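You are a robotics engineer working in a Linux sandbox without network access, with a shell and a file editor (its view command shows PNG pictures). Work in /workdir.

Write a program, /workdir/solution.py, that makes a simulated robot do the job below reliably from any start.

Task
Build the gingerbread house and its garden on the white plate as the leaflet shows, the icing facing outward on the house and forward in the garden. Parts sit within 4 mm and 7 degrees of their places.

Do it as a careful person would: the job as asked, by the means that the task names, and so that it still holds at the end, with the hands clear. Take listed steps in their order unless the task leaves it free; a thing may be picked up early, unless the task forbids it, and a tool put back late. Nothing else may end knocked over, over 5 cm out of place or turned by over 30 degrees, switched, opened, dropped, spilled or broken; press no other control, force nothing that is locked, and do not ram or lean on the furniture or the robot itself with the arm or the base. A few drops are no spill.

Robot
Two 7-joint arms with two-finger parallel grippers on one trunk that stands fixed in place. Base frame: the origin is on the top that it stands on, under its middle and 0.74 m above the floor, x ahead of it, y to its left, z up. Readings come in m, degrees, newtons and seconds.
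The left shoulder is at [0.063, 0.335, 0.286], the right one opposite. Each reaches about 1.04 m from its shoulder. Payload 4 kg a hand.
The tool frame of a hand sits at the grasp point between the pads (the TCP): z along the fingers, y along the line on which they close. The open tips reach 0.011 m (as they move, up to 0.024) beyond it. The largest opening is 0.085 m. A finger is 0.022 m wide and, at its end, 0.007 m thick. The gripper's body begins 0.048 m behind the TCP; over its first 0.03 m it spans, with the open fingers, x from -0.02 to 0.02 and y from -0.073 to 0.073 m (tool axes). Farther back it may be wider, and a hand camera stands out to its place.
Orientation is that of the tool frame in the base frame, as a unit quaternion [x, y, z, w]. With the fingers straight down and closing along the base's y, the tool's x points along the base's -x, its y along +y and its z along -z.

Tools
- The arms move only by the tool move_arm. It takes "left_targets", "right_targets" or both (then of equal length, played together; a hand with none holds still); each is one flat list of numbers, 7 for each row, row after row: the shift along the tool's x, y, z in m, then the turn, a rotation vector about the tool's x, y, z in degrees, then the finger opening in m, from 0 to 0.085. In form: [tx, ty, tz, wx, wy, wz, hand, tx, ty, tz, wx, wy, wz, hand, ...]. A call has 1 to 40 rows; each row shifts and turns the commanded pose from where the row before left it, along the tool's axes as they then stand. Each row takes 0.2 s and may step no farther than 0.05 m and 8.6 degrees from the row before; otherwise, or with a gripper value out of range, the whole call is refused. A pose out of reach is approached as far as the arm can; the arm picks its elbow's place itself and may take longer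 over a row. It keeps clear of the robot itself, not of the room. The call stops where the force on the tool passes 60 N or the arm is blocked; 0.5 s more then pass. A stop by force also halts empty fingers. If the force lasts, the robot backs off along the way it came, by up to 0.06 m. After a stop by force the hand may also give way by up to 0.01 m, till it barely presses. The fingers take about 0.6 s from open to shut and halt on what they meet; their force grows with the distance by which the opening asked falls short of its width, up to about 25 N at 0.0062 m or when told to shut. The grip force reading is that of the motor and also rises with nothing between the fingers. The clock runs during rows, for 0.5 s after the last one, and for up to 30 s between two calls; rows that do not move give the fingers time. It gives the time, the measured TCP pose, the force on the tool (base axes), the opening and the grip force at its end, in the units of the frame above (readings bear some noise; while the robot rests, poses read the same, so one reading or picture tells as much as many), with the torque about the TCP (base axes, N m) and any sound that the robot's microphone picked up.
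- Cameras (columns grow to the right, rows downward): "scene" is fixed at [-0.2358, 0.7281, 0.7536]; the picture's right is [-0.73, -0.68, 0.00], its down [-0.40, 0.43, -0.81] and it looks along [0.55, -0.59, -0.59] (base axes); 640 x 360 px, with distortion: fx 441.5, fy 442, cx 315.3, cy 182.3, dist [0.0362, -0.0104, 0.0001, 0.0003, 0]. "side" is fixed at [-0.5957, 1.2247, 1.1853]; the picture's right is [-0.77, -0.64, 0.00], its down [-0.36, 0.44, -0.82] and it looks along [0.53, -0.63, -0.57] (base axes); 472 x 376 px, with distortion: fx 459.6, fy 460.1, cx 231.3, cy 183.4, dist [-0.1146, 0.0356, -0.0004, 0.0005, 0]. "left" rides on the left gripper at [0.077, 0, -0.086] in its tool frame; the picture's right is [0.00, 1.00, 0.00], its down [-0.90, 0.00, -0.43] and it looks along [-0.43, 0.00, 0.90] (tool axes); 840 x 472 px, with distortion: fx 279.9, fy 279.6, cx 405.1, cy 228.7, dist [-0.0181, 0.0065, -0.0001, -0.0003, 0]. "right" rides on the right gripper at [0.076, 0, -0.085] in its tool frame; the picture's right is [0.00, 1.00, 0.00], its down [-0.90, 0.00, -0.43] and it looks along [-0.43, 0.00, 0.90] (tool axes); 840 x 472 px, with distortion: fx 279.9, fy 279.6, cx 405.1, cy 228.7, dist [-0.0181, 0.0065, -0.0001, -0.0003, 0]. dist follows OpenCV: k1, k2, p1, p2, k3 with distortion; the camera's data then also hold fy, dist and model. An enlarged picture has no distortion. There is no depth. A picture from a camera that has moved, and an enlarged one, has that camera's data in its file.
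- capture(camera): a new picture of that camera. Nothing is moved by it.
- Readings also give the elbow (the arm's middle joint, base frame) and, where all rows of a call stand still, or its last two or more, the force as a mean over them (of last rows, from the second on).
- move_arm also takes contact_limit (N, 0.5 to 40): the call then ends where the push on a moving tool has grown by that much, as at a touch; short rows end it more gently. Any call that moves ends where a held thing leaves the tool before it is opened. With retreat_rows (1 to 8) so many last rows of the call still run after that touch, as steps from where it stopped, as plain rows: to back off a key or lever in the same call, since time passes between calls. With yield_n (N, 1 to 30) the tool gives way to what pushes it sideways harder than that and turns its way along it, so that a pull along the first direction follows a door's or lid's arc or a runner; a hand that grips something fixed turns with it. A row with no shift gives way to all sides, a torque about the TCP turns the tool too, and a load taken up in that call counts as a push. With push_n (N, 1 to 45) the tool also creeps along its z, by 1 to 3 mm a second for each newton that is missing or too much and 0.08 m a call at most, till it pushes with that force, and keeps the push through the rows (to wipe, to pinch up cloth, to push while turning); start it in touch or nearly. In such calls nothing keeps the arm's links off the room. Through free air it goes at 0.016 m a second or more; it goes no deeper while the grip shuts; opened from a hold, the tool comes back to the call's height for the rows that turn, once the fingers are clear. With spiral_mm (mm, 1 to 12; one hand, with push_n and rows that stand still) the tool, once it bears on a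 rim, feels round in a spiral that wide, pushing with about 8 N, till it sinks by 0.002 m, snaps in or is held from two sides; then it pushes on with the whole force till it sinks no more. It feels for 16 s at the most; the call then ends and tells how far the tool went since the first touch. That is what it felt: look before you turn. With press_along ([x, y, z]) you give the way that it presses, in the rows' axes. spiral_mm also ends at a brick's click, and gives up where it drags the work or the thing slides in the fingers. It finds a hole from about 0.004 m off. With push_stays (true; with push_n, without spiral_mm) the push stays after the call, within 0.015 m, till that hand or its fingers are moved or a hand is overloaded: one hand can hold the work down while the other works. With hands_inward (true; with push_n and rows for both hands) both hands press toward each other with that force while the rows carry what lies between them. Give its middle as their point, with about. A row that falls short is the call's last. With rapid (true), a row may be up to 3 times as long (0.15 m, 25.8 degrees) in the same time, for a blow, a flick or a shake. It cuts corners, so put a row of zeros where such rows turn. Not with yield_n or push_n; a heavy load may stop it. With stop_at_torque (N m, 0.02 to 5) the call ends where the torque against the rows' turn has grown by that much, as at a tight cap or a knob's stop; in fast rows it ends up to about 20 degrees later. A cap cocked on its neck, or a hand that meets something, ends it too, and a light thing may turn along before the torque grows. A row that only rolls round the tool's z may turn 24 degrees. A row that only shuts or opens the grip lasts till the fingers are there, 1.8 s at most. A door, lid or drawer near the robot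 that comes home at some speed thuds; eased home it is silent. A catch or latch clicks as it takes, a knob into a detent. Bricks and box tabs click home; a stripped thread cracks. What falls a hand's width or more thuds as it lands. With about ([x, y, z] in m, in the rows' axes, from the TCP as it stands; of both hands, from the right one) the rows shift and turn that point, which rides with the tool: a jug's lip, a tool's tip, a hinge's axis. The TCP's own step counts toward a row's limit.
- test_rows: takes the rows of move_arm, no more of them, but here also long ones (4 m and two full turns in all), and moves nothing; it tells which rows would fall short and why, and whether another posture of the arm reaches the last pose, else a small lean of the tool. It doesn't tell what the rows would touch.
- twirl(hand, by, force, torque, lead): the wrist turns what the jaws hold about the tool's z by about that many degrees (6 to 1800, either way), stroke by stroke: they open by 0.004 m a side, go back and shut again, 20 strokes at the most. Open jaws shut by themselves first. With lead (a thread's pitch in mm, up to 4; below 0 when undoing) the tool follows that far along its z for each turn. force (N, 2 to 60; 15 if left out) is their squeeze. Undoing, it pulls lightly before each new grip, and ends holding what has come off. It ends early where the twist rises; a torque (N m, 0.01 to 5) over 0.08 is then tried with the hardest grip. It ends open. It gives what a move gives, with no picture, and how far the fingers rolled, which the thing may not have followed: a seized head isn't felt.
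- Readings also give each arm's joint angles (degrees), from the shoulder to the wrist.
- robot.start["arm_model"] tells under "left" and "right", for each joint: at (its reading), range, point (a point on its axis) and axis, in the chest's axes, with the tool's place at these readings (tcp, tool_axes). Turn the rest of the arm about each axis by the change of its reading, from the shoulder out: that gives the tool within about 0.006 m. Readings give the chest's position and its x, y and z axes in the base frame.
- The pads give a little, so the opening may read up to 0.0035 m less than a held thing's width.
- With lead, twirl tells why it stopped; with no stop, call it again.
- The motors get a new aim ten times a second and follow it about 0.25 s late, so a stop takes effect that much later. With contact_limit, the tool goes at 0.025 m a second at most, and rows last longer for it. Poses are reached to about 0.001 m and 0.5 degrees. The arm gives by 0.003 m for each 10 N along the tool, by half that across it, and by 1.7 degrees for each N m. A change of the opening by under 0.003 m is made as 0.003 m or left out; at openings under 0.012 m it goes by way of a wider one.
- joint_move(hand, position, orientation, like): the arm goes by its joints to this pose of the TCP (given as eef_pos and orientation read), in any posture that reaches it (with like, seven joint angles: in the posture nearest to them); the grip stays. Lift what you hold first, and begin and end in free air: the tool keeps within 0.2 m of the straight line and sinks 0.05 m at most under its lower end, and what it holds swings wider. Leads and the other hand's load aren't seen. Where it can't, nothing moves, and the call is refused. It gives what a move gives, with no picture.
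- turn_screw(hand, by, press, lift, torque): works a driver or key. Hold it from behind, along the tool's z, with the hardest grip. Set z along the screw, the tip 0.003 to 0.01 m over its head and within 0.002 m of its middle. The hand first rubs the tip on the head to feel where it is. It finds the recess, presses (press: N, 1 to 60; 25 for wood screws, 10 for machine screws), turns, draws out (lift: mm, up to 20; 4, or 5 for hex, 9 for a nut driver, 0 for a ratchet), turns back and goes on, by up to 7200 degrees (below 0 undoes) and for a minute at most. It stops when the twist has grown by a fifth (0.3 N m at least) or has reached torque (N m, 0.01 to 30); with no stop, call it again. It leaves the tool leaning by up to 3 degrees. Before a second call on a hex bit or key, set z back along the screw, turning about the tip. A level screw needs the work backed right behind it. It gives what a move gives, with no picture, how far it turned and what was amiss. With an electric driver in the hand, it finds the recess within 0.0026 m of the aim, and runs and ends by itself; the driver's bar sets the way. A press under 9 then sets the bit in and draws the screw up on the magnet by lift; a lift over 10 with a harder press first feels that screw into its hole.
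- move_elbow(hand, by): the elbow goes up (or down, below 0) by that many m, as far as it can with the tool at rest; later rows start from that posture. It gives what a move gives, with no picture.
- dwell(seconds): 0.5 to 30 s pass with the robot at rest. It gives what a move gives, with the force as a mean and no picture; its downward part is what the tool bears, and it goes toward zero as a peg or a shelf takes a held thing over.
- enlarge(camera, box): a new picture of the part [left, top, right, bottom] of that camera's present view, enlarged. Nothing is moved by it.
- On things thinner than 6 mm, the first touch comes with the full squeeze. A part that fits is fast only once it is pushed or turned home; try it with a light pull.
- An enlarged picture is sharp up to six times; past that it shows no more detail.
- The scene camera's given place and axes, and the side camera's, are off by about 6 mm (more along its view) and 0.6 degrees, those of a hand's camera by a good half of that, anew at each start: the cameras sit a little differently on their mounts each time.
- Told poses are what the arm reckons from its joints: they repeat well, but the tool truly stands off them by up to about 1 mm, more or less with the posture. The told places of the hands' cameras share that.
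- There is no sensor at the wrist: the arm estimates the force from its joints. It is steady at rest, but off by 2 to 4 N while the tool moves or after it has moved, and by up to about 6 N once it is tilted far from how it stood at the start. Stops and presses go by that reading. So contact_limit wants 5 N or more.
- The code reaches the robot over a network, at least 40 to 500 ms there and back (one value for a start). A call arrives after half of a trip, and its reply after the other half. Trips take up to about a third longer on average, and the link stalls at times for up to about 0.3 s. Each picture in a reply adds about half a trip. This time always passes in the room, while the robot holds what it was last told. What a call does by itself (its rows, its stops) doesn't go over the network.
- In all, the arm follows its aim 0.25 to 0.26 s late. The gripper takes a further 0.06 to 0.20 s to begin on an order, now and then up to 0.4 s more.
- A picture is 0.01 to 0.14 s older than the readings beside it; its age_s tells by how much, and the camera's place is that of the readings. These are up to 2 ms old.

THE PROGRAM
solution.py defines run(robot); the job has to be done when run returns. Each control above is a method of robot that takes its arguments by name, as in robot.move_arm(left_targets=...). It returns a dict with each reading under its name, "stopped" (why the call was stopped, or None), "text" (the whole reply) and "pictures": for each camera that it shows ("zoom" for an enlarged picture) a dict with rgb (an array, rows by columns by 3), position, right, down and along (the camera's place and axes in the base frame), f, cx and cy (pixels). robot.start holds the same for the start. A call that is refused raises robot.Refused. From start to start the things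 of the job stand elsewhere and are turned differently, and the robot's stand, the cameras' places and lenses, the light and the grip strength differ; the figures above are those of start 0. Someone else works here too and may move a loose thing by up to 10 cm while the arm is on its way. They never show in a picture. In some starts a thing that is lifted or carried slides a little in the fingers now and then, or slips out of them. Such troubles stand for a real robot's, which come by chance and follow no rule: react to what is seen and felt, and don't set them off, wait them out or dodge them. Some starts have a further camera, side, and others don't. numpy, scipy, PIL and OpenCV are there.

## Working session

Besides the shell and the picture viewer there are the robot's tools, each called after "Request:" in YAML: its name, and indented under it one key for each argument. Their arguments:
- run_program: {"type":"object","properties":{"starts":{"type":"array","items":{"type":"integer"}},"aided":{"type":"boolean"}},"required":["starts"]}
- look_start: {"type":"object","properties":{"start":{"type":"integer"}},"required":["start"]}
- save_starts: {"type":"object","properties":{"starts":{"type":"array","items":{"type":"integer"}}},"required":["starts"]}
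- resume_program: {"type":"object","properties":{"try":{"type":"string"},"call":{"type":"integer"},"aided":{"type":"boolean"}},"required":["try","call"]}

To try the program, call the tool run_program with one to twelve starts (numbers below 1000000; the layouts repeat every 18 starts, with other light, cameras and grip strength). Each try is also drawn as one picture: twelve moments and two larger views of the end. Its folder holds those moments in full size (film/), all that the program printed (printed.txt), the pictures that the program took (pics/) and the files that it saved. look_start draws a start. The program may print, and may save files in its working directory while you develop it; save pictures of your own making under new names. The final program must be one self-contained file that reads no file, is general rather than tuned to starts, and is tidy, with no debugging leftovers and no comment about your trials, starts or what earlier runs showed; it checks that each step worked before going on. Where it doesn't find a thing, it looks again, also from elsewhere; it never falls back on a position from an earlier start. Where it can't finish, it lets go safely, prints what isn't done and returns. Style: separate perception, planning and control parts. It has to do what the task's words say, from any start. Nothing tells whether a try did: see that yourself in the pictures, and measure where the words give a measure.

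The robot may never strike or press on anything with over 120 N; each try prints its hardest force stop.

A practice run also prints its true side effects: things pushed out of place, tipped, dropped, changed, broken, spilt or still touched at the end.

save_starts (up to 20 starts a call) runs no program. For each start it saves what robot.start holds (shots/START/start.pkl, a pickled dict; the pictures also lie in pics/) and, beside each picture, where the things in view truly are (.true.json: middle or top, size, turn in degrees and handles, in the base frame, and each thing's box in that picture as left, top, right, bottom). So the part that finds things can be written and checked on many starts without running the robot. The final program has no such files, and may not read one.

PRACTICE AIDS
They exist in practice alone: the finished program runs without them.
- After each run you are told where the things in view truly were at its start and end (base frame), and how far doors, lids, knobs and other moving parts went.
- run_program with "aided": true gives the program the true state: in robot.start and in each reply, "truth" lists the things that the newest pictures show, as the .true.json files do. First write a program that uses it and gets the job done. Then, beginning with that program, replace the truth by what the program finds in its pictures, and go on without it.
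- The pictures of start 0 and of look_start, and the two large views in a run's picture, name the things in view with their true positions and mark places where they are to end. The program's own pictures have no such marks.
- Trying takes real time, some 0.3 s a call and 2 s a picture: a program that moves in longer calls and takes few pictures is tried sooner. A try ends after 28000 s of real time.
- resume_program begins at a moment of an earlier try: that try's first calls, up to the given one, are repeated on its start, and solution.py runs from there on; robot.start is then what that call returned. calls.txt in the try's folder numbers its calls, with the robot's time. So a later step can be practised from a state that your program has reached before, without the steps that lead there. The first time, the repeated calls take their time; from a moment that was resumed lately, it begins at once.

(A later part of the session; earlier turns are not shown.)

Request:
run_program:
  starts: [149,150,151,152,153,154,155,156,157,158,159,160]

```text
start 149: the program ran to its end; ended at 1465 s after 756 calls; force stops 0; side effects: none; picture: runs/037_start149/film.png
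truly, at the start (base frame, m): building plate middle [0.317, 0.014, 0.008], turned -91.0 degrees; door gable middle [0.368, 0.384, 0.063], turned -90.0 degrees; window gable middle [0.443, 0.384, 0.063], turned -90.0 degrees; side wall biscuit middle [0.299, 0.384, 0.037], turned -90.0 degrees; side wall biscuit middle [0.234, 0.384, 0.037], turned -90.0 degrees; biscuit tree middle [0.419, -0.261, 0.043], turned -103.0 degrees; biscuit tree middle [0.4, -0.343, 0.043], turned -103.0 degrees; gingerbread man middle [0.382, -0.426, 0.04], turned -103.0 degrees; biscuit fence middle [0.243, -0.226, 0.026], turned -103.0 degrees; biscuit fence middle [0.326, -0.245, 0.026], turned -103.0 degrees; roof biscuit middle [0.411, 0.249, 0.016], turned -90.0 degrees; roof biscuit middle [0.267, 0.249, 0.016], turned -90.0 degrees; candy stick middle [0.249, -0.407, 0.021], turned -103.0 degrees; red lollipop middle [0.287, -0.263, 0.014], turned 24.0 degrees; yellow lollipop middle [0.231, -0.326, 0.042], turned -103.0 degrees; yellow t-shirt middle [0.589, 0.03, 0.04], its own corners (two of the hem, then the upper outer ends) [[0.508, 0.035, 0.007], [0.584, 0.053, 0.006], [0.605, -0.068, 0.006], [0.528, 0.103, 0.008]], the middle of its top edge [0.681, -0.023, 0.007], 17% lying open
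truly, at the end (base frame, m): building plate middle [0.317, 0.014, 0.008], turned -91.0 degrees; door gable middle [0.297, 0.014, 0.063], turned -91.0 degrees; window gable middle [0.393, 0.013, 0.063], turned 89.0 degrees; side wall biscuit middle [0.345, -0.033, 0.037], turned -1.0 degrees; side wall biscuit middle [0.346, 0.06, 0.037], turned 179.0 degrees; biscuit tree middle [0.364, -0.083, 0.043], turned -90.0 degrees; biscuit tree middle [0.366, 0.109, 0.043], turned -90.0 degrees; gingerbread man middle [0.238, 0.014, 0.04], turned -90.0 degrees; biscuit fence middle [0.238, -0.059, 0.026], turned -90.0 degrees; biscuit fence middle [0.24, 0.087, 0.026], turned -91.0 degrees; roof biscuit middle [0.344, -0.025, 0.099], turned 90.0 degrees; roof biscuit middle [0.346, 0.051, 0.099], turned -90.0 degrees; candy stick middle [0.345, 0.013, 0.126], turned -90.0 degrees; red lollipop middle [0.298, 0.112, 0.042], turned 175.0 degrees; yellow lollipop middle [0.296, -0.084, 0.042], turned -152.0 degrees; leaflet middle [0.59, 0.41, 0.133], turned -90.0 degrees
The house and its garden are built.

start 150: the program ran to its end; ended at 1443 s after 752 calls; force stops 0; side effects: none; picture: runs/037_start150/film.png
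truly, at the start (base frame, m): building plate middle [0.299, -0.039, 0.008], turned -2.0 degrees; door gable middle [0.368, 0.334, 0.063], turned -90.0 degrees; window gable middle [0.443, 0.334, 0.063], turned -90.0 degrees; side wall biscuit middle [0.299, 0.334, 0.037], turned -90.0 degrees; side wall biscuit middle [0.234, 0.334, 0.037], turned -90.0 degrees; biscuit tree middle [0.391, -0.259, 0.043], turned -89.0 degrees; biscuit tree middle [0.392, -0.344, 0.043], turned -89.0 degrees; gingerbread man middle [0.393, -0.429, 0.04], turned -89.0 degrees; biscuit fence middle [0.213, -0.266, 0.026], turned -89.0 degrees; biscuit fence middle [0.298, -0.265, 0.026], turned -89.0 degrees; roof biscuit middle [0.411, 0.199, 0.016], turned -90.0 degrees; roof biscuit middle [0.267, 0.199, 0.016], turned -90.0 degrees; candy stick middle [0.259, -0.44, 0.021], turned -89.0 degrees; red lollipop middle [0.265, -0.4, 0.014], turned 99.0 degrees; yellow lollipop middle [0.224, -0.366, 0.042], turned -89.0 degrees; yellow t-shirt middle [0.589, -0.02, 0.04], its own corners (two of the hem, then the upper outer ends) [[0.508, -0.015, 0.007], [0.584, 0.003, 0.006], [0.605, -0.118, 0.006], [0.528, 0.053, 0.008]], the middle of its top edge [0.681, -0.073, 0.007], 17% lying open
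truly, at the end (base frame, m): building plate middle [0.299, -0.039, 0.008], turned -2.0 degrees; door gable middle [0.299, -0.059, 0.063], turned -2.0 degrees; window gable middle [0.302, 0.036, 0.063], turned 178.0 degrees; side wall biscuit middle [0.346, -0.012, 0.037], turned 88.0 degrees; side wall biscuit middle [0.254, -0.009, 0.037], turned -92.0 degrees; biscuit tree middle [0.205, 0.013, 0.043], turned -2.0 degrees; biscuit tree middle [0.397, 0.006, 0.043], turned -2.0 degrees; gingerbread man middle [0.296, -0.118, 0.04], turned -2.0 degrees; biscuit fence middle [0.223, -0.115, 0.026], turned -2.0 degrees; biscuit fence middle [0.369, -0.12, 0.026], turned -2.0 degrees; roof biscuit middle [0.262, -0.009, 0.099], turned -2.0 degrees; roof biscuit middle [0.338, -0.013, 0.099], turned 178.0 degrees; candy stick middle [0.3, -0.011, 0.126], turned -2.0 degrees; red lollipop middle [0.2, -0.056, 0.042], turned 30.0 degrees; yellow lollipop middle [0.395, -0.062, 0.042], turned -134.0 degrees; leaflet middle [0.59, 0.36, 0.133], turned -90.0 degrees
Setback: the roof is not where it was
The house and its garden are built.

start 151: the program ran to its end; ended at 1448 s after 735 calls; force stops 0; side effects: none; picture: runs/037_start151/film.png
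truly, at the start (base frame, m): building plate middle [0.264, -0.049, 0.008], turned -91.0 degrees; door gable middle [0.318, 0.334, 0.063], turned -90.0 degrees; window gable middle [0.393, 0.334, 0.063], turned -90.0 degrees; side wall biscuit middle [0.249, 0.334, 0.037], turned -90.0 degrees; side wall biscuit middle [0.184, 0.334, 0.037], turned -90.0 degrees; biscuit tree middle [0.38, -0.26, 0.043], turned -92.0 degrees; biscuit tree middle [0.377, -0.345, 0.043], turned -92.0 degrees; gingerbread man middle [0.375, -0.43, 0.04], turned -92.0 degrees; biscuit fence middle [0.201, -0.26, 0.026], turned -92.0 degrees; biscuit fence middle [0.286, -0.262, 0.026], turned -92.0 degrees; roof biscuit middle [0.361, 0.199, 0.016], turned -90.0 degrees; roof biscuit middle [0.217, 0.199, 0.016], turned -90.0 degrees; candy stick middle [0.241, -0.436, 0.021], turned -92.0 degrees; red lollipop middle [0.34, -0.295, 0.014], turned 62.0 degrees; yellow lollipop middle [0.208, -0.36, 0.042], turned -92.0 degrees; yellow t-shirt middle [0.539, -0.02, 0.04], its own corners (two of the hem, then the upper outer ends) [[0.458, -0.015, 0.007], [0.534, 0.003, 0.006], [0.555, -0.118, 0.006], [0.478, 0.053, 0.008]], the middle of its top edge [0.631, -0.073, 0.007], 17% lying open
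truly, at the end (base frame, m): building plate middle [0.264, -0.049, 0.008], turned -91.0 degrees; door gable middle [0.244, -0.048, 0.063], turned -91.0 degrees; window gable middle [0.34, -0.05, 0.063], turned 89.0 degrees; side wall biscuit middle [0.291, -0.095, 0.037], turned -1.0 degrees; side wall biscuit middle [0.293, -0.003, 0.037], turned 179.0 degrees; biscuit tree middle [0.314, 0.046, 0.043], turned -91.0 degrees; biscuit tree middle [0.31, -0.146, 0.043], turned -91.0 degrees; gingerbread man middle [0.185, -0.047, 0.04], turned -91.0 degrees; biscuit fence middle [0.188, 0.026, 0.026], turned -91.0 degrees; biscuit fence middle [0.184, -0.12, 0.026], turned -91.0 degrees; roof biscuit middle [0.293, -0.011, 0.099], turned -91.0 degrees; roof biscuit middle [0.292, -0.087, 0.099], turned 89.0 degrees; candy stick middle [0.292, -0.049, 0.126], turned -91.0 degrees; red lollipop middle [0.248, 0.049, 0.042], turned -43.0 degrees; yellow lollipop middle [0.242, -0.149, 0.042], turned 123.0 degrees; leaflet middle [0.54, 0.36, 0.133], turned -90.0 degrees
The house and its garden are built.

start 152: the program ran to its end; ended at 1469 s after 745 calls; force stops 0; side effects: none; picture: runs/037_start152/film.png
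truly, at the start (base frame, m): building plate middle [0.228, -0.002, 0.008], turned 103.0 degrees; door gable middle [0.368, 0.384, 0.063], turned -90.0 degrees; window gable middle [0.443, 0.384, 0.063], turned -90.0 degrees; side wall biscuit middle [0.299, 0.384, 0.037], turned -90.0 degrees; side wall biscuit middle [0.234, 0.384, 0.037], turned -90.0 degrees; biscuit tree middle [0.385, -0.233, 0.043], turned -88.0 degrees; biscuit tree middle [0.388, -0.318, 0.043], turned -88.0 degrees; gingerbread man middle [0.391, -0.403, 0.04], turned -88.0 degrees; biscuit fence middle [0.206, -0.245, 0.026], turned -88.0 degrees; biscuit fence middle [0.291, -0.242, 0.026], turned -88.0 degrees; roof biscuit middle [0.411, 0.249, 0.016], turned -90.0 degrees; roof biscuit middle [0.267, 0.249, 0.016], turned -90.0 degrees; candy stick middle [0.258, -0.418, 0.021], turned -88.0 degrees; red lollipop middle [0.318, -0.336, 0.014], turned 180.0 degrees; yellow lollipop middle [0.22, -0.345, 0.042], turned -88.0 degrees; yellow t-shirt middle [0.589, 0.03, 0.04], its own corners (two of the hem, then the upper outer ends) [[0.508, 0.035, 0.007], [0.584, 0.053, 0.006], [0.605, -0.068, 0.006], [0.528, 0.103, 0.008]], the middle of its top edge [0.681, -0.023, 0.007], 17% lying open
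truly, at the end (base frame, m): building plate middle [0.228, -0.002, 0.008], turned 103.0 degrees; door gable middle [0.248, 0.002, 0.063], turned 103.0 degrees; window gable middle [0.154, -0.019, 0.063], turned -77.0 degrees; side wall biscuit middle [0.191, 0.037, 0.037], turned -167.0 degrees; side wall biscuit middle [0.212, -0.054, 0.037], turned 13.0 degrees; biscuit tree middle [0.202, -0.107, 0.043], turned 103.0 degrees; biscuit tree middle [0.159, 0.08, 0.043], turned 103.0 degrees; gingerbread man middle [0.305, 0.016, 0.04], turned 103.0 degrees; biscuit fence middle [0.288, 0.087, 0.026], turned 103.0 degrees; biscuit fence middle [0.321, -0.056, 0.026], turned 103.0 degrees; roof biscuit middle [0.209, -0.046, 0.099], turned 103.0 degrees; roof biscuit middle [0.193, 0.029, 0.099], turned -77.0 degrees; candy stick middle [0.202, -0.008, 0.126], turned -77.0 degrees; red lollipop middle [0.27, -0.093, 0.042], turned -111.0 degrees; yellow lollipop middle [0.223, 0.099, 0.042], turned -114.0 degrees; leaflet middle [0.59, 0.41, 0.133], turned -90.0 degrees
The house and its garden are built.

start 153: the program ran to its end; ended at 1304 s after 735 calls; force stops 0; side effects: none; picture: runs/037_start153/film.png
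truly, at the start (base frame, m): building plate middle [0.275, 0.008, 0.008], turned -82.0 degrees; door gable middle [0.368, 0.384, 0.063], turned -90.0 degrees; window gable middle [0.443, 0.384, 0.063], turned -90.0 degrees; side wall biscuit middle [0.299, 0.384, 0.037], turned -90.0 degrees; side wall biscuit middle [0.234, 0.384, 0.037], turned -90.0 degrees; biscuit tree middle [0.403, -0.212, 0.043], turned -91.0 degrees; biscuit tree middle [0.401, -0.297, 0.043], turned -91.0 degrees; gingerbread man middle [0.4, -0.382, 0.04], turned -91.0 degrees; biscuit fence middle [0.224, -0.214, 0.026], turned -91.0 degrees; biscuit fence middle [0.309, -0.215, 0.026], turned -91.0 degrees; roof biscuit middle [0.411, 0.249, 0.016], turned -90.0 degrees; roof biscuit middle [0.267, 0.249, 0.016], turned -90.0 degrees; candy stick middle [0.266, -0.39, 0.021], turned -91.0 degrees; red lollipop middle [0.369, -0.26, 0.014], turned -77.0 degrees; yellow lollipop middle [0.232, -0.314, 0.042], turned -91.0 degrees; yellow t-shirt middle [0.589, 0.03, 0.04], its own corners (two of the hem, then the upper outer ends) [[0.508, 0.035, 0.007], [0.584, 0.053, 0.006], [0.605, -0.068, 0.006], [0.528, 0.103, 0.008]], the middle of its top edge [0.681, -0.023, 0.007], 17% lying open
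truly, at the end (base frame, m): building plate middle [0.275, 0.008, 0.008], turned -82.0 degrees; door gable middle [0.255, 0.005, 0.063], turned -82.0 degrees; window gable middle [0.35, 0.018, 0.063], turned 98.0 degrees; side wall biscuit middle [0.309, -0.034, 0.037], turned 8.0 degrees; side wall biscuit middle [0.296, 0.058, 0.037], turned -172.0 degrees; biscuit tree middle [0.309, 0.109, 0.043], turned -82.0 degrees; biscuit tree middle [0.336, -0.081, 0.043], turned -82.0 degrees; gingerbread man middle [0.196, -0.003, 0.04], turned -82.0 degrees; biscuit fence middle [0.208, -0.075, 0.026], turned -82.0 degrees; biscuit fence middle [0.187, 0.069, 0.026], turned -82.0 degrees; roof biscuit middle [0.297, 0.049, 0.099], turned -82.0 degrees; roof biscuit middle [0.308, -0.026, 0.099], turned 98.0 degrees; candy stick middle [0.302, 0.011, 0.126], turned -82.0 degrees; red lollipop middle [0.241, 0.102, 0.042], turned -32.0 degrees; yellow lollipop middle [0.268, -0.092, 0.042], turned -141.0 degrees; leaflet middle [0.59, 0.41, 0.133], turned -90.0 degrees
The house and its garden are built.

start 154: the program ran to its end; ended at 1602 s after 767 calls; force stops 0; side effects: none; picture: runs/037_start154/film.png
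truly, at the start (base frame, m): building plate middle [0.23, -0.028, 0.008], turned 91.0 degrees; door gable middle [0.318, 0.334, 0.063], turned -90.0 degrees; window gable middle [0.393, 0.334, 0.063], turned -90.0 degrees; side wall biscuit middle [0.249, 0.334, 0.037], turned -90.0 degrees; side wall biscuit middle [0.184, 0.334, 0.037], turned -90.0 degrees; biscuit tree middle [0.383, -0.281, 0.043], turned -94.0 degrees; biscuit tree middle [0.377, -0.365, 0.043], turned -94.0 degrees; gingerbread man middle [0.372, -0.45, 0.04], turned -94.0 degrees; biscuit fence middle [0.204, -0.274, 0.026], turned -94.0 degrees; biscuit fence middle [0.289, -0.28, 0.026], turned -94.0 degrees; roof biscuit middle [0.361, 0.199, 0.016], turned -90.0 degrees; roof biscuit middle [0.217, 0.199, 0.016], turned -90.0 degrees; candy stick middle [0.238, -0.452, 0.021], turned -94.0 degrees; red lollipop middle [0.253, -0.3, 0.014], turned -148.0 degrees; yellow lollipop middle [0.208, -0.375, 0.042], turned -94.0 degrees; yellow t-shirt middle [0.539, -0.02, 0.04], its own corners (two of the hem, then the upper outer ends) [[0.458, -0.015, 0.007], [0.534, 0.003, 0.006], [0.555, -0.118, 0.006], [0.478, 0.053, 0.008]], the middle of its top edge [0.631, -0.073, 0.007], 17% lying open
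truly, at the end (base frame, m): building plate middle [0.23, -0.028, 0.008], turned 91.0 degrees; door gable middle [0.25, -0.027, 0.063], turned 91.0 degrees; window gable middle [0.154, -0.03, 0.063], turned -89.0 degrees; side wall biscuit middle [0.201, 0.018, 0.037], turned -179.0 degrees; side wall biscuit middle [0.202, -0.075, 0.037], turned 1.0 degrees; biscuit tree middle [0.183, -0.125, 0.043], turned 91.0 degrees; biscuit tree middle [0.179, 0.067, 0.043], turned 91.0 degrees; gingerbread man middle [0.372, -0.451, 0.04], turned -94.0 degrees; biscuit fence middle [0.204, -0.275, 0.026], turned -94.0 degrees; biscuit fence middle [0.289, -0.28, 0.026], turned -94.0 degrees; roof biscuit middle [0.202, -0.067, 0.099], turned 91.0 degrees; roof biscuit middle [0.201, 0.01, 0.099], turned -89.0 degrees; candy stick middle [0.202, -0.028, 0.126], turned -89.0 degrees; red lollipop middle [0.265, -0.294, 0.014], turned -42.0 degrees; yellow lollipop middle [0.248, 0.07, 0.042], turned -93.0 degrees; leaflet middle [0.547, 0.356, 0.133], turned -90.0 degrees
Setback: no way was found to bring the red lollipop to its place
Setback: no way was found to bring the red lollipop to its place
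Setback: no way was found to bring the red lollipop to its place
Setback: no way was found to bring the red lollipop to its place
Setback: no way was found to bring the red lollipop to its place
Setback: no way was found to bring the red lollipop to its place
Setback: no way was found to bring the red lollipop to its place
Not done: red lollipop, fence, fence, gingerbread man

start 155: the program ran to its end; ended at 1559 s after 797 calls; force stops 0; side effects: none; picture: runs/037_start155/film.png
truly, at the start (base frame, m): building plate middle [0.211, -0.05, 0.008], turned 102.0 degrees; door gable middle [0.318, 0.334, 0.063], turned -90.0 degrees; window gable middle [0.393, 0.334, 0.063], turned -90.0 degrees; side wall biscuit middle [0.249, 0.334, 0.037], turned -90.0 degrees; side wall biscuit middle [0.184, 0.334, 0.037], turned -90.0 degrees; biscuit tree middle [0.381, -0.274, 0.043], turned -90.0 degrees; biscuit tree middle [0.38, -0.359, 0.043], turned -90.0 degrees; gingerbread man middle [0.38, -0.444, 0.04], turned -90.0 degrees; biscuit fence middle [0.202, -0.278, 0.026], turned -90.0 degrees; biscuit fence middle [0.287, -0.278, 0.026], turned -90.0 degrees; roof biscuit middle [0.361, 0.199, 0.016], turned -90.0 degrees; roof biscuit middle [0.217, 0.199, 0.016], turned -90.0 degrees; candy stick middle [0.246, -0.453, 0.021], turned -90.0 degrees; red lollipop middle [0.341, -0.355, 0.014], turned 138.0 degrees; yellow lollipop middle [0.211, -0.378, 0.042], turned -90.0 degrees; yellow t-shirt middle [0.539, -0.02, 0.04], its own corners (two of the hem, then the upper outer ends) [[0.458, -0.015, 0.007], [0.534, 0.003, 0.006], [0.555, -0.118, 0.006], [0.478, 0.053, 0.008]], the middle of its top edge [0.631, -0.073, 0.007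], 17% lying open
truly, at the end (base frame, m): building plate middle [0.211, -0.05, 0.008], turned 102.0 degrees; door gable middle [0.23, -0.046, 0.063], turned 102.0 degrees; window gable middle [0.137, -0.066, 0.063], turned -78.0 degrees; side wall biscuit middle [0.174, -0.01, 0.037], turned -168.0 degrees; side wall biscuit middle [0.194, -0.101, 0.037], turned 12.0 degrees; biscuit tree middle [0.184, -0.154, 0.043], turned 102.0 degrees; biscuit tree middle [0.143, 0.034, 0.043], turned 102.0 degrees; gingerbread man middle [0.288, -0.033, 0.04], turned 103.0 degrees; biscuit fence middle [0.302, -0.105, 0.026], turned 102.0 degrees; biscuit fence middle [0.272, 0.037, 0.026], turned 102.0 degrees; roof biscuit middle [0.192, -0.093, 0.099], turned 103.0 degrees; roof biscuit middle [0.175, -0.019, 0.099], turned -77.0 degrees; candy stick middle [0.185, -0.056, 0.126], turned -77.0 degrees; red lollipop middle [0.251, -0.142, 0.042], turned -105.0 degrees; yellow lollipop middle [0.209, 0.047, 0.042], turned -112.0 degrees; leaflet middle [0.54, 0.36, 0.133], turned -90.0 degrees
The house and its garden are built.

start 156: the program did not end by itself; ended at 135 s after 46 calls; force stops 0; side effects: none; picture: runs/037_start156/film.png
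truly, at the start (base frame, m): building plate middle [0.324, -0.04, 0.008], turned -98.0 degrees; door gable middle [0.368, 0.334, 0.063], turned -90.0 degrees; window gable middle [0.443, 0.334, 0.063], turned -90.0 degrees; side wall biscuit middle [0.299, 0.334, 0.037], turned -90.0 degrees; side wall biscuit middle [0.234, 0.334, 0.037], turned -90.0 degrees; biscuit tree middle [0.41, -0.264, 0.043], turned -87.0 degrees; biscuit tree middle [0.414, -0.349, 0.043], turned -87.0 degrees; gingerbread man middle [0.418, -0.434, 0.04], turned -87.0 degrees; biscuit fence middle [0.232, -0.277, 0.026], turned -87.0 degrees; biscuit fence middle [0.316, -0.273, 0.026], turned -87.0 degrees; roof biscuit middle [0.411, 0.199, 0.016], turned -90.0 degrees; roof biscuit middle [0.267, 0.199, 0.016], turned -90.0 degrees; candy stick middle [0.284, -0.45, 0.021], turned -87.0 degrees; red lollipop middle [0.368, -0.377, 0.014], turned 72.0 degrees; yellow lollipop middle [0.246, -0.376, 0.042], turned -87.0 degrees; blue biscuit tray middle [0.32, -0.353, 0.01], turned -87.0 degrees
truly, at the end (base frame, m): building plate middle [0.324, -0.04, 0.008], turned -98.0 degrees; door gable middle [0.368, 0.334, 0.063], turned -90.0 degrees; window gable middle [0.443, 0.334, 0.063], turned -90.0 degrees; side wall biscuit middle [0.299, 0.334, 0.037], turned -90.0 degrees; side wall biscuit middle [0.234, 0.334, 0.037], turned -90.0 degrees; biscuit tree middle [0.41, -0.264, 0.043], turned -87.0 degrees; biscuit tree middle [0.414, -0.349, 0.043], turned -87.0 degrees; gingerbread man middle [0.418, -0.434, 0.04], turned -87.0 degrees; biscuit fence middle [0.232, -0.277, 0.026], turned -87.0 degrees; biscuit fence middle [0.316, -0.273, 0.026], turned -87.0 degrees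; roof biscuit middle [0.411, 0.199, 0.016], turned -90.0 degrees; roof biscuit middle [0.267, 0.199, 0.016], turned -90.0 degrees; candy stick middle [0.284, -0.45, 0.021], turned -87.0 degrees; red lollipop middle [0.368, -0.377, 0.014], turned 72.0 degrees; yellow lollipop middle [0.246, -0.376, 0.042], turned -87.0 degrees; leaflet middle [0.598, 0.356, 0.133], turned -89.0 degrees

start 157: the program ran to its end; ended at 1450 s after 819 calls; force stops 0; side effects: none; picture: runs/037_start157/film.png
truly, at the start (base frame, m): building plate middle [0.271, -0.058, 0.008], turned 2.0 degrees; door gable middle [0.318, 0.334, 0.063], turned -90.0 degrees; window gable middle [0.393, 0.334, 0.063], turned -90.0 degrees; side wall biscuit middle [0.249, 0.334, 0.037], turned -90.0 degrees; side wall biscuit middle [0.184, 0.334, 0.037], turned -90.0 degrees; biscuit tree middle [0.382, -0.277, 0.043], turned -95.0 degrees; biscuit tree middle [0.375, -0.361, 0.043], turned -95.0 degrees; gingerbread man middle [0.367, -0.446, 0.04], turned -95.0 degrees; biscuit fence middle [0.204, -0.265, 0.026], turned -95.0 degrees; biscuit fence middle [0.288, -0.273, 0.026], turned -95.0 degrees; roof biscuit middle [0.361, 0.199, 0.016], turned -90.0 degrees; roof biscuit middle [0.217, 0.199, 0.016], turned -90.0 degrees; candy stick middle [0.233, -0.444, 0.021], turned -95.0 degrees; red lollipop middle [0.316, -0.345, 0.013], turned -119.0 degrees; yellow lollipop middle [0.205, -0.366, 0.042], turned -95.0 degrees; yellow t-shirt middle [0.539, -0.02, 0.04], its own corners (two of the hem, then the upper outer ends) [[0.458, -0.015, 0.007], [0.534, 0.003, 0.006], [0.555, -0.118, 0.006], [0.478, 0.053, 0.008]], the middle of its top edge [0.631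, -0.073, 0.007], 17% lying open
truly, at the end (base frame, m): building plate middle [0.271, -0.058, 0.008], turned 2.0 degrees; door gable middle [0.271, -0.078, 0.063], turned 2.0 degrees; window gable middle [0.268, 0.017, 0.063], turned -178.0 degrees; side wall biscuit middle [0.316, -0.029, 0.037], turned 92.0 degrees; side wall biscuit middle [0.223, -0.032, 0.037], turned -88.0 degrees; biscuit tree middle [0.173, -0.014, 0.043], turned 2.0 degrees; biscuit tree middle [0.365, -0.006, 0.043], turned 2.0 degrees; gingerbread man middle [0.273, -0.138, 0.04], turned 2.0 degrees; biscuit fence middle [0.2, -0.139, 0.026], turned 2.0 degrees; biscuit fence middle [0.347, -0.134, 0.026], turned 2.0 degrees; roof biscuit middle [0.308, -0.029, 0.099], turned -178.0 degrees; roof biscuit middle [0.231, -0.031, 0.099], turned 2.0 degrees; candy stick middle [0.27, -0.03, 0.126], turned 2.0 degrees; red lollipop middle [0.173, -0.082, 0.042], turned 134.0 degrees; yellow lollipop middle [0.369, -0.074, 0.042], turned -128.0 degrees; leaflet middle [0.552, 0.358, 0.133], turned -91.0 degrees
The house and its garden are built.

start 158: the program ran to its end; ended at 1561 s after 830 calls; force stops 0; side effects: none; picture: runs/037_start158/film.png
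truly, at the start (base frame, m): building plate middle [0.249, -0.051, 0.008], turned -90.0 degrees; door gable middle [0.368, 0.334, 0.063], turned -90.0 degrees; window gable middle [0.443, 0.334, 0.063], turned -90.0 degrees; side wall biscuit middle [0.299, 0.334, 0.037], turned -90.0 degrees; side wall biscuit middle [0.234, 0.334, 0.037], turned -90.0 degrees; biscuit tree middle [0.385, -0.26, 0.043], turned -90.0 degrees; biscuit tree middle [0.386, -0.345, 0.043], turned -90.0 degrees; gingerbread man middle [0.386, -0.43, 0.04], turned -90.0 degrees; biscuit fence middle [0.206, -0.266, 0.026], turned -90.0 degrees; biscuit fence middle [0.291, -0.265, 0.026], turned -90.0 degrees; roof biscuit middle [0.411, 0.199, 0.016], turned -90.0 degrees; roof biscuit middle [0.267, 0.199, 0.016], turned -90.0 degrees; candy stick middle [0.252, -0.44, 0.021], turned -90.0 degrees; red lollipop middle [0.351, -0.316, 0.013], turned -136.0 degrees; yellow lollipop middle [0.217, -0.366, 0.042], turned -90.0 degrees; yellow t-shirt middle [0.589, -0.02, 0.04], its own corners (two of the hem, then the upper outer ends) [[0.508, -0.015, 0.007], [0.584, 0.003, 0.006], [0.605, -0.118, 0.006], [0.528, 0.053, 0.008]], the middle of its top edge [0.681, -0.073, 0.007], 17% lying open
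truly, at the end (base frame, m): building plate middle [0.249, -0.051, 0.008], turned -90.0 degrees; door gable middle [0.229, -0.052, 0.063], turned -90.0 degrees; window gable middle [0.325, -0.052, 0.063], turned 90.0 degrees; side wall biscuit middle [0.278, -0.005, 0.037], turned 180.0 degrees; side wall biscuit middle [0.278, -0.098, 0.037], turned 0.0 degrees; biscuit tree middle [0.298, 0.045, 0.043], turned -91.0 degrees; biscuit tree middle [0.298, -0.148, 0.043], turned -90.0 degrees; gingerbread man middle [0.17, -0.051, 0.04], turned -90.0 degrees; biscuit fence middle [0.171, -0.124, 0.026], turned -90.0 degrees; biscuit fence middle [0.171, 0.022, 0.026], turned -90.0 degrees; roof biscuit middle [0.277, -0.09, 0.099], turned 90.0 degrees; roof biscuit middle [0.277, -0.014, 0.099], turned -90.0 degrees; candy stick middle [0.278, -0.052, 0.126], turned -90.0 degrees; red lollipop middle [0.229, 0.047, 0.042], turned 49.0 degrees; yellow lollipop middle [0.23, -0.152, 0.042], turned 138.0 degrees; leaflet middle [0.59, 0.36, 0.133], turned -90.0 degrees
The house and its garden are built.

start 159: the program ran to its end; ended at 1542 s after 794 calls; force stops 0; side effects: none; picture: runs/037_start159/film.png
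truly, at the start (base frame, m): building plate middle [0.278, -0.076, 0.008], turned 12.0 degrees; door gable middle [0.368, 0.284, 0.063], turned -90.0 degrees; window gable middle [0.443, 0.284, 0.063], turned -90.0 degrees; side wall biscuit middle [0.299, 0.284, 0.037], turned -90.0 degrees; side wall biscuit middle [0.234, 0.284, 0.037], turned -90.0 degrees; biscuit tree middle [0.428, -0.313, 0.043], turned -88.0 degrees; biscuit tree middle [0.431, -0.398, 0.043], turned -88.0 degrees; gingerbread man middle [0.433, -0.483, 0.04], turned -88.0 degrees; biscuit fence middle [0.249, -0.324, 0.026], turned -88.0 degrees; biscuit fence middle [0.334, -0.321, 0.026], turned -88.0 degrees; roof biscuit middle [0.411, 0.149, 0.016], turned -90.0 degrees; roof biscuit middle [0.267, 0.149, 0.016], turned -90.0 degrees; candy stick middle [0.3, -0.498, 0.021], turned -88.0 degrees; red lollipop middle [0.388, -0.429, 0.014], turned 60.0 degrees; yellow lollipop middle [0.263, -0.424, 0.042], turned -88.0 degrees; blue biscuit tray middle [0.337, -0.401, 0.01], turned -88.0 degrees
truly, at the end (base frame, m): building plate middle [0.278, -0.076, 0.008], turned 12.0 degrees; door gable middle [0.282, -0.095, 0.063], turned 12.0 degrees; window gable middle [0.262, -0.001, 0.063], turned -168.0 degrees; side wall biscuit middle [0.227, -0.057, 0.037], turned -78.0 degrees; side wall biscuit middle [0.318, -0.038, 0.037], turned 102.0 degrees; biscuit tree middle [0.174, -0.048, 0.043], turned 12.0 degrees; biscuit tree middle [0.362, -0.008, 0.043], turned 11.0 degrees; gingerbread man middle [0.294, -0.153, 0.04], turned 12.0 degrees; biscuit fence middle [0.223, -0.167, 0.026], turned 12.0 degrees; biscuit fence middle [0.366, -0.137, 0.026], turned 12.0 degrees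; roof biscuit middle [0.235, -0.056, 0.099], turned 12.0 degrees; roof biscuit middle [0.31, -0.041, 0.099], turned -168.0 degrees; candy stick middle [0.272, -0.049, 0.126], turned 12.0 degrees; red lollipop middle [0.186, -0.117, 0.042], turned -143.0 degrees; yellow lollipop middle [0.378, -0.075, 0.042], turned -88.0 degrees; blue biscuit tray middle [0.337, -0.401, 0.01], turned -88.0 degrees
Setback: the roof is not where it was
The house and its garden are built.

start 160: the program ran to its end; ended at 1468 s after 816 calls; force stops 0; side effects: none; picture: runs/037_start160/film.png
truly, at the start (base frame, m): building plate middle [0.266, 0.011, 0.008], turned -68.0 degrees; door gable middle [0.368, 0.384, 0.063], turned -90.0 degrees; window gable middle [0.443, 0.384, 0.063], turned -90.0 degrees; side wall biscuit middle [0.299, 0.384, 0.037], turned -90.0 degrees; side wall biscuit middle [0.234, 0.384, 0.037], turned -90.0 degrees; biscuit tree middle [0.399, -0.239, 0.043], turned -96.0 degrees; biscuit tree middle [0.391, -0.323, 0.043], turned -96.0 degrees; gingerbread man middle [0.382, -0.408, 0.04], turned -96.0 degrees; biscuit fence middle [0.221, -0.225, 0.026], turned -96.0 degrees; biscuit fence middle [0.306, -0.234, 0.026], turned -96.0 degrees; roof biscuit middle [0.411, 0.249, 0.016], turned -90.0 degrees; roof biscuit middle [0.267, 0.249, 0.016], turned -90.0 degrees; candy stick middle [0.248, -0.404, 0.021], turned -96.0 degrees; red lollipop middle [0.278, -0.371, 0.014], turned -91.0 degrees; yellow lollipop middle [0.221, -0.326, 0.042], turned -96.0 degrees; yellow t-shirt middle [0.589, 0.03, 0.04], its own corners (two of the hem, then the upper outer ends) [[0.508, 0.035, 0.007], [0.584, 0.053, 0.006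], [0.605, -0.068, 0.006], [0.528, 0.103, 0.008]], the middle of its top edge [0.681, -0.023, 0.007], 17% lying open
truly, at the end (base frame, m): building plate middle [0.266, 0.011, 0.008], turned -68.0 degrees; door gable middle [0.247, 0.004, 0.063], turned -68.0 degrees; window gable middle [0.336, 0.04, 0.063], turned 112.0 degrees; side wall biscuit middle [0.309, -0.021, 0.037], turned 22.0 degrees; side wall biscuit middle [0.275, 0.065, 0.037], turned -158.0 degrees; biscuit tree middle [0.347, -0.06, 0.043], turned -68.0 degrees; biscuit tree middle [0.276, 0.118, 0.043], turned -68.0 degrees; gingerbread man middle [0.192, -0.019, 0.04], turned -67.0 degrees; biscuit fence middle [0.221, -0.085, 0.026], turned -68.0 degrees; biscuit fence middle [0.166, 0.05, 0.026], turned -68.0 degrees; roof biscuit middle [0.306, -0.014, 0.099], turned 112.0 degrees; roof biscuit middle [0.278, 0.057, 0.099], turned -68.0 degrees; candy stick middle [0.291, 0.022, 0.126], turned 112.0 degrees; red lollipop middle [0.209, 0.093, 0.042], turned 79.0 degrees; yellow lollipop middle [0.284, -0.087, 0.042], turned -93.0 degrees; leaflet middle [0.601, 0.411, 0.133], turned -91.0 degrees
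The house and its garden are built.
```

```bash
cd /workdir; ls -la runs/037_start156 runs/037_start156/pics; cat runs/037_start156/printed.txt; cat runs/037_start156/calls.txt | tr '\n' ';'
```

```text
runs/037_start156:
total 1804
drwxr-xr-x   4 agent agent    4096 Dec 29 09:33 .
drwxr-xr-x 178 agent agent    4096 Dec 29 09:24 ..
-rw-r--r--   1 agent agent     917 Jan  1  1970 calls.txt
drwxr-xr-x   2 agent agent    4096 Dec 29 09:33 film
-rw-r--r--   1 agent agent 1723752 Jan  1  1970 film.png
drwxr-xr-x   2 agent agent    4096 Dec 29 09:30 pics
-rw-r--r--   1 agent agent       0 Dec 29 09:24 printed.txt
-rw-r--r--   1 agent agent  100254 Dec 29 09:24 solution.py

runs/037_start156/pics:
total 10380
drwxr-xr-x 2 agent agent   4096 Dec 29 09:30 .
drwxr-xr-x 4 agent agent   4096 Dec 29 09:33 ..
-rw-r--r-- 1 agent agent    277 Jan  1  1970 000_left.json
-rw-r--r-- 1 agent agent 563606 Jan  1  1970 000_left.png
-rw-r--r-- 1 agent agent    276 Jan  1  1970 000_right.json
-rw-r--r-- 1 agent agent 626008 Jan  1  1970 000_right.png
-rw-r--r-- 1 agent agent    277 Jan  1  1970 000_scene.json
-rw-r--r-- 1 agent agent 403655 Jan  1  1970 000_scene.png
-rw-r--r-- 1 agent agent    277 Jan  1  1970 000_side.json
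-rw-r--r-- 1 agent agent 273797 Jan  1  1970 000_side.png
-rw-r--r-- 1 agent agent    195 Jan  1  1970 009_zoom.json
-rw-r--r-- 1 agent agent 526118 Jan  1  1970 009_zoom.png
-rw-r--r-- 1 agent agent    198 Jan  1  1970 013_zoom.json
-rw-r--r-- 1 agent agent 518192 Jan  1  1970 013_zoom.png
-rw-r--r-- 1 agent agent    199 Jan  1  1970 016_zoom.json
-rw-r--r-- 1 agent agent 481109 Jan  1  1970 016_zoom.png
-rw-r--r-- 1 agent agent    201 Jan  1  1970 020_zoom.json
-rw-r--r-- 1 agent agent 508422 Jan  1  1970 020_zoom.png
-rw-r--r-- 1 agent agent    200 Jan  1  1970 022_zoom.json
-rw-r--r-- 1 agent agent 487826 Jan  1  1970 022_zoom.png
-rw-r--r-- 1 agent agent    200 Jan  1  1970 029_zoom.json
-rw-r--r-- 1 agent agent 622900 Jan  1  1970 029_zoom.png
-rw-r--r-- 1 agent agent    203 Jan  1  1970 032_zoom.json
-rw-r--r-- 1 agent agent 618193 Jan  1  1970 032_zoom.png
-rw-r--r-- 1 agent agent    201 Jan  1  1970 036_zoom.json
-rw-r--r-- 1 agent agent 643236 Jan  1  1970 036_zoom.png
-rw-r--r-- 1 agent agent    199 Jan  1  1970 039_zoom.json
-rw-r--r-- 1 agent agent 628458 Jan  1  1970 039_zoom.png
-rw-r--r-- 1 agent agent    199 Jan  1  1970 044_zoom.json
-rw-r--r-- 1 agent agent 660373 Jan  1  1970 044_zoom.png
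-rw-r--r-- 1 agent agent    198 Jan  1  1970 047_zoom.json
-rw-r--r-- 1 agent agent 619233 Jan  1  1970 047_zoom.png
-rw-r--r-- 1 agent agent    199 Jan  1  1970 050_zoom.json
-rw-r--r-- 1 agent agent 615391 Jan  1  1970 050_zoom.png
-rw-r--r-- 1 agent agent    196 Jan  1  1970 057_zoom.json
-rw-r--r-- 1 agent agent 600249 Jan  1  1970 057_zoom.png
-rw-r--r-- 1 agent agent    197 Jan  1  1970 059_zoom.json
-rw-r--r-- 1 agent agent 590332 Jan  1  1970 059_zoom.png
-rw-r--r-- 1 agent agent    199 Jan  1  1970 061_zoom.json
-rw-r--r-- 1 agent agent 509810 Jan  1  1970 061_zoom.png
1 3.1 s joint_move;2 5.9 s joint_move;3 8.5 s joint_move;4 9.3 s joint_move;5 12.2 s joint_move;6 14.9 s joint_move;7 15.0 s enlarge;8 17.5 s joint_move;9 20.4 s joint_move;10 20.5 s enlarge;11 29.2 s joint_move;12 29.3 s enlarge;13 33.8 s joint_move;14 38.1 s joint_move;15 38.2 s enlarge;16 41.0 s joint_move;17 41.0 s enlarge;18 50.4 s joint_move;19 52.7 s joint_move;20 55.1 s joint_move;21 58.0 s joint_move;22 58.1 s enlarge;23 65.1 s joint_move;24 65.2 s enlarge;25 70.3 s joint_move;26 75.2 s joint_move;27 75.2 s enlarge;28 77.5 s joint_move;29 77.5 s enlarge;30 84.9 s joint_move;31 86.9 s joint_move;32 88.8 s joint_move;33 88.9 s enlarge;34 91.5 s joint_move;35 91.6 s enlarge;36 99.2 s joint_move;37 99.3 s enlarge;38 122.0 s joint_move;39 124.5 s joint_move;40 126.9 s joint_move;41 129.3 s joint_move;42 129.4 s enlarge;43 131.7 s joint_move;44 131.8 s enlarge;45 135.1 s joint_move;46 135.2 s enlarge;
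```

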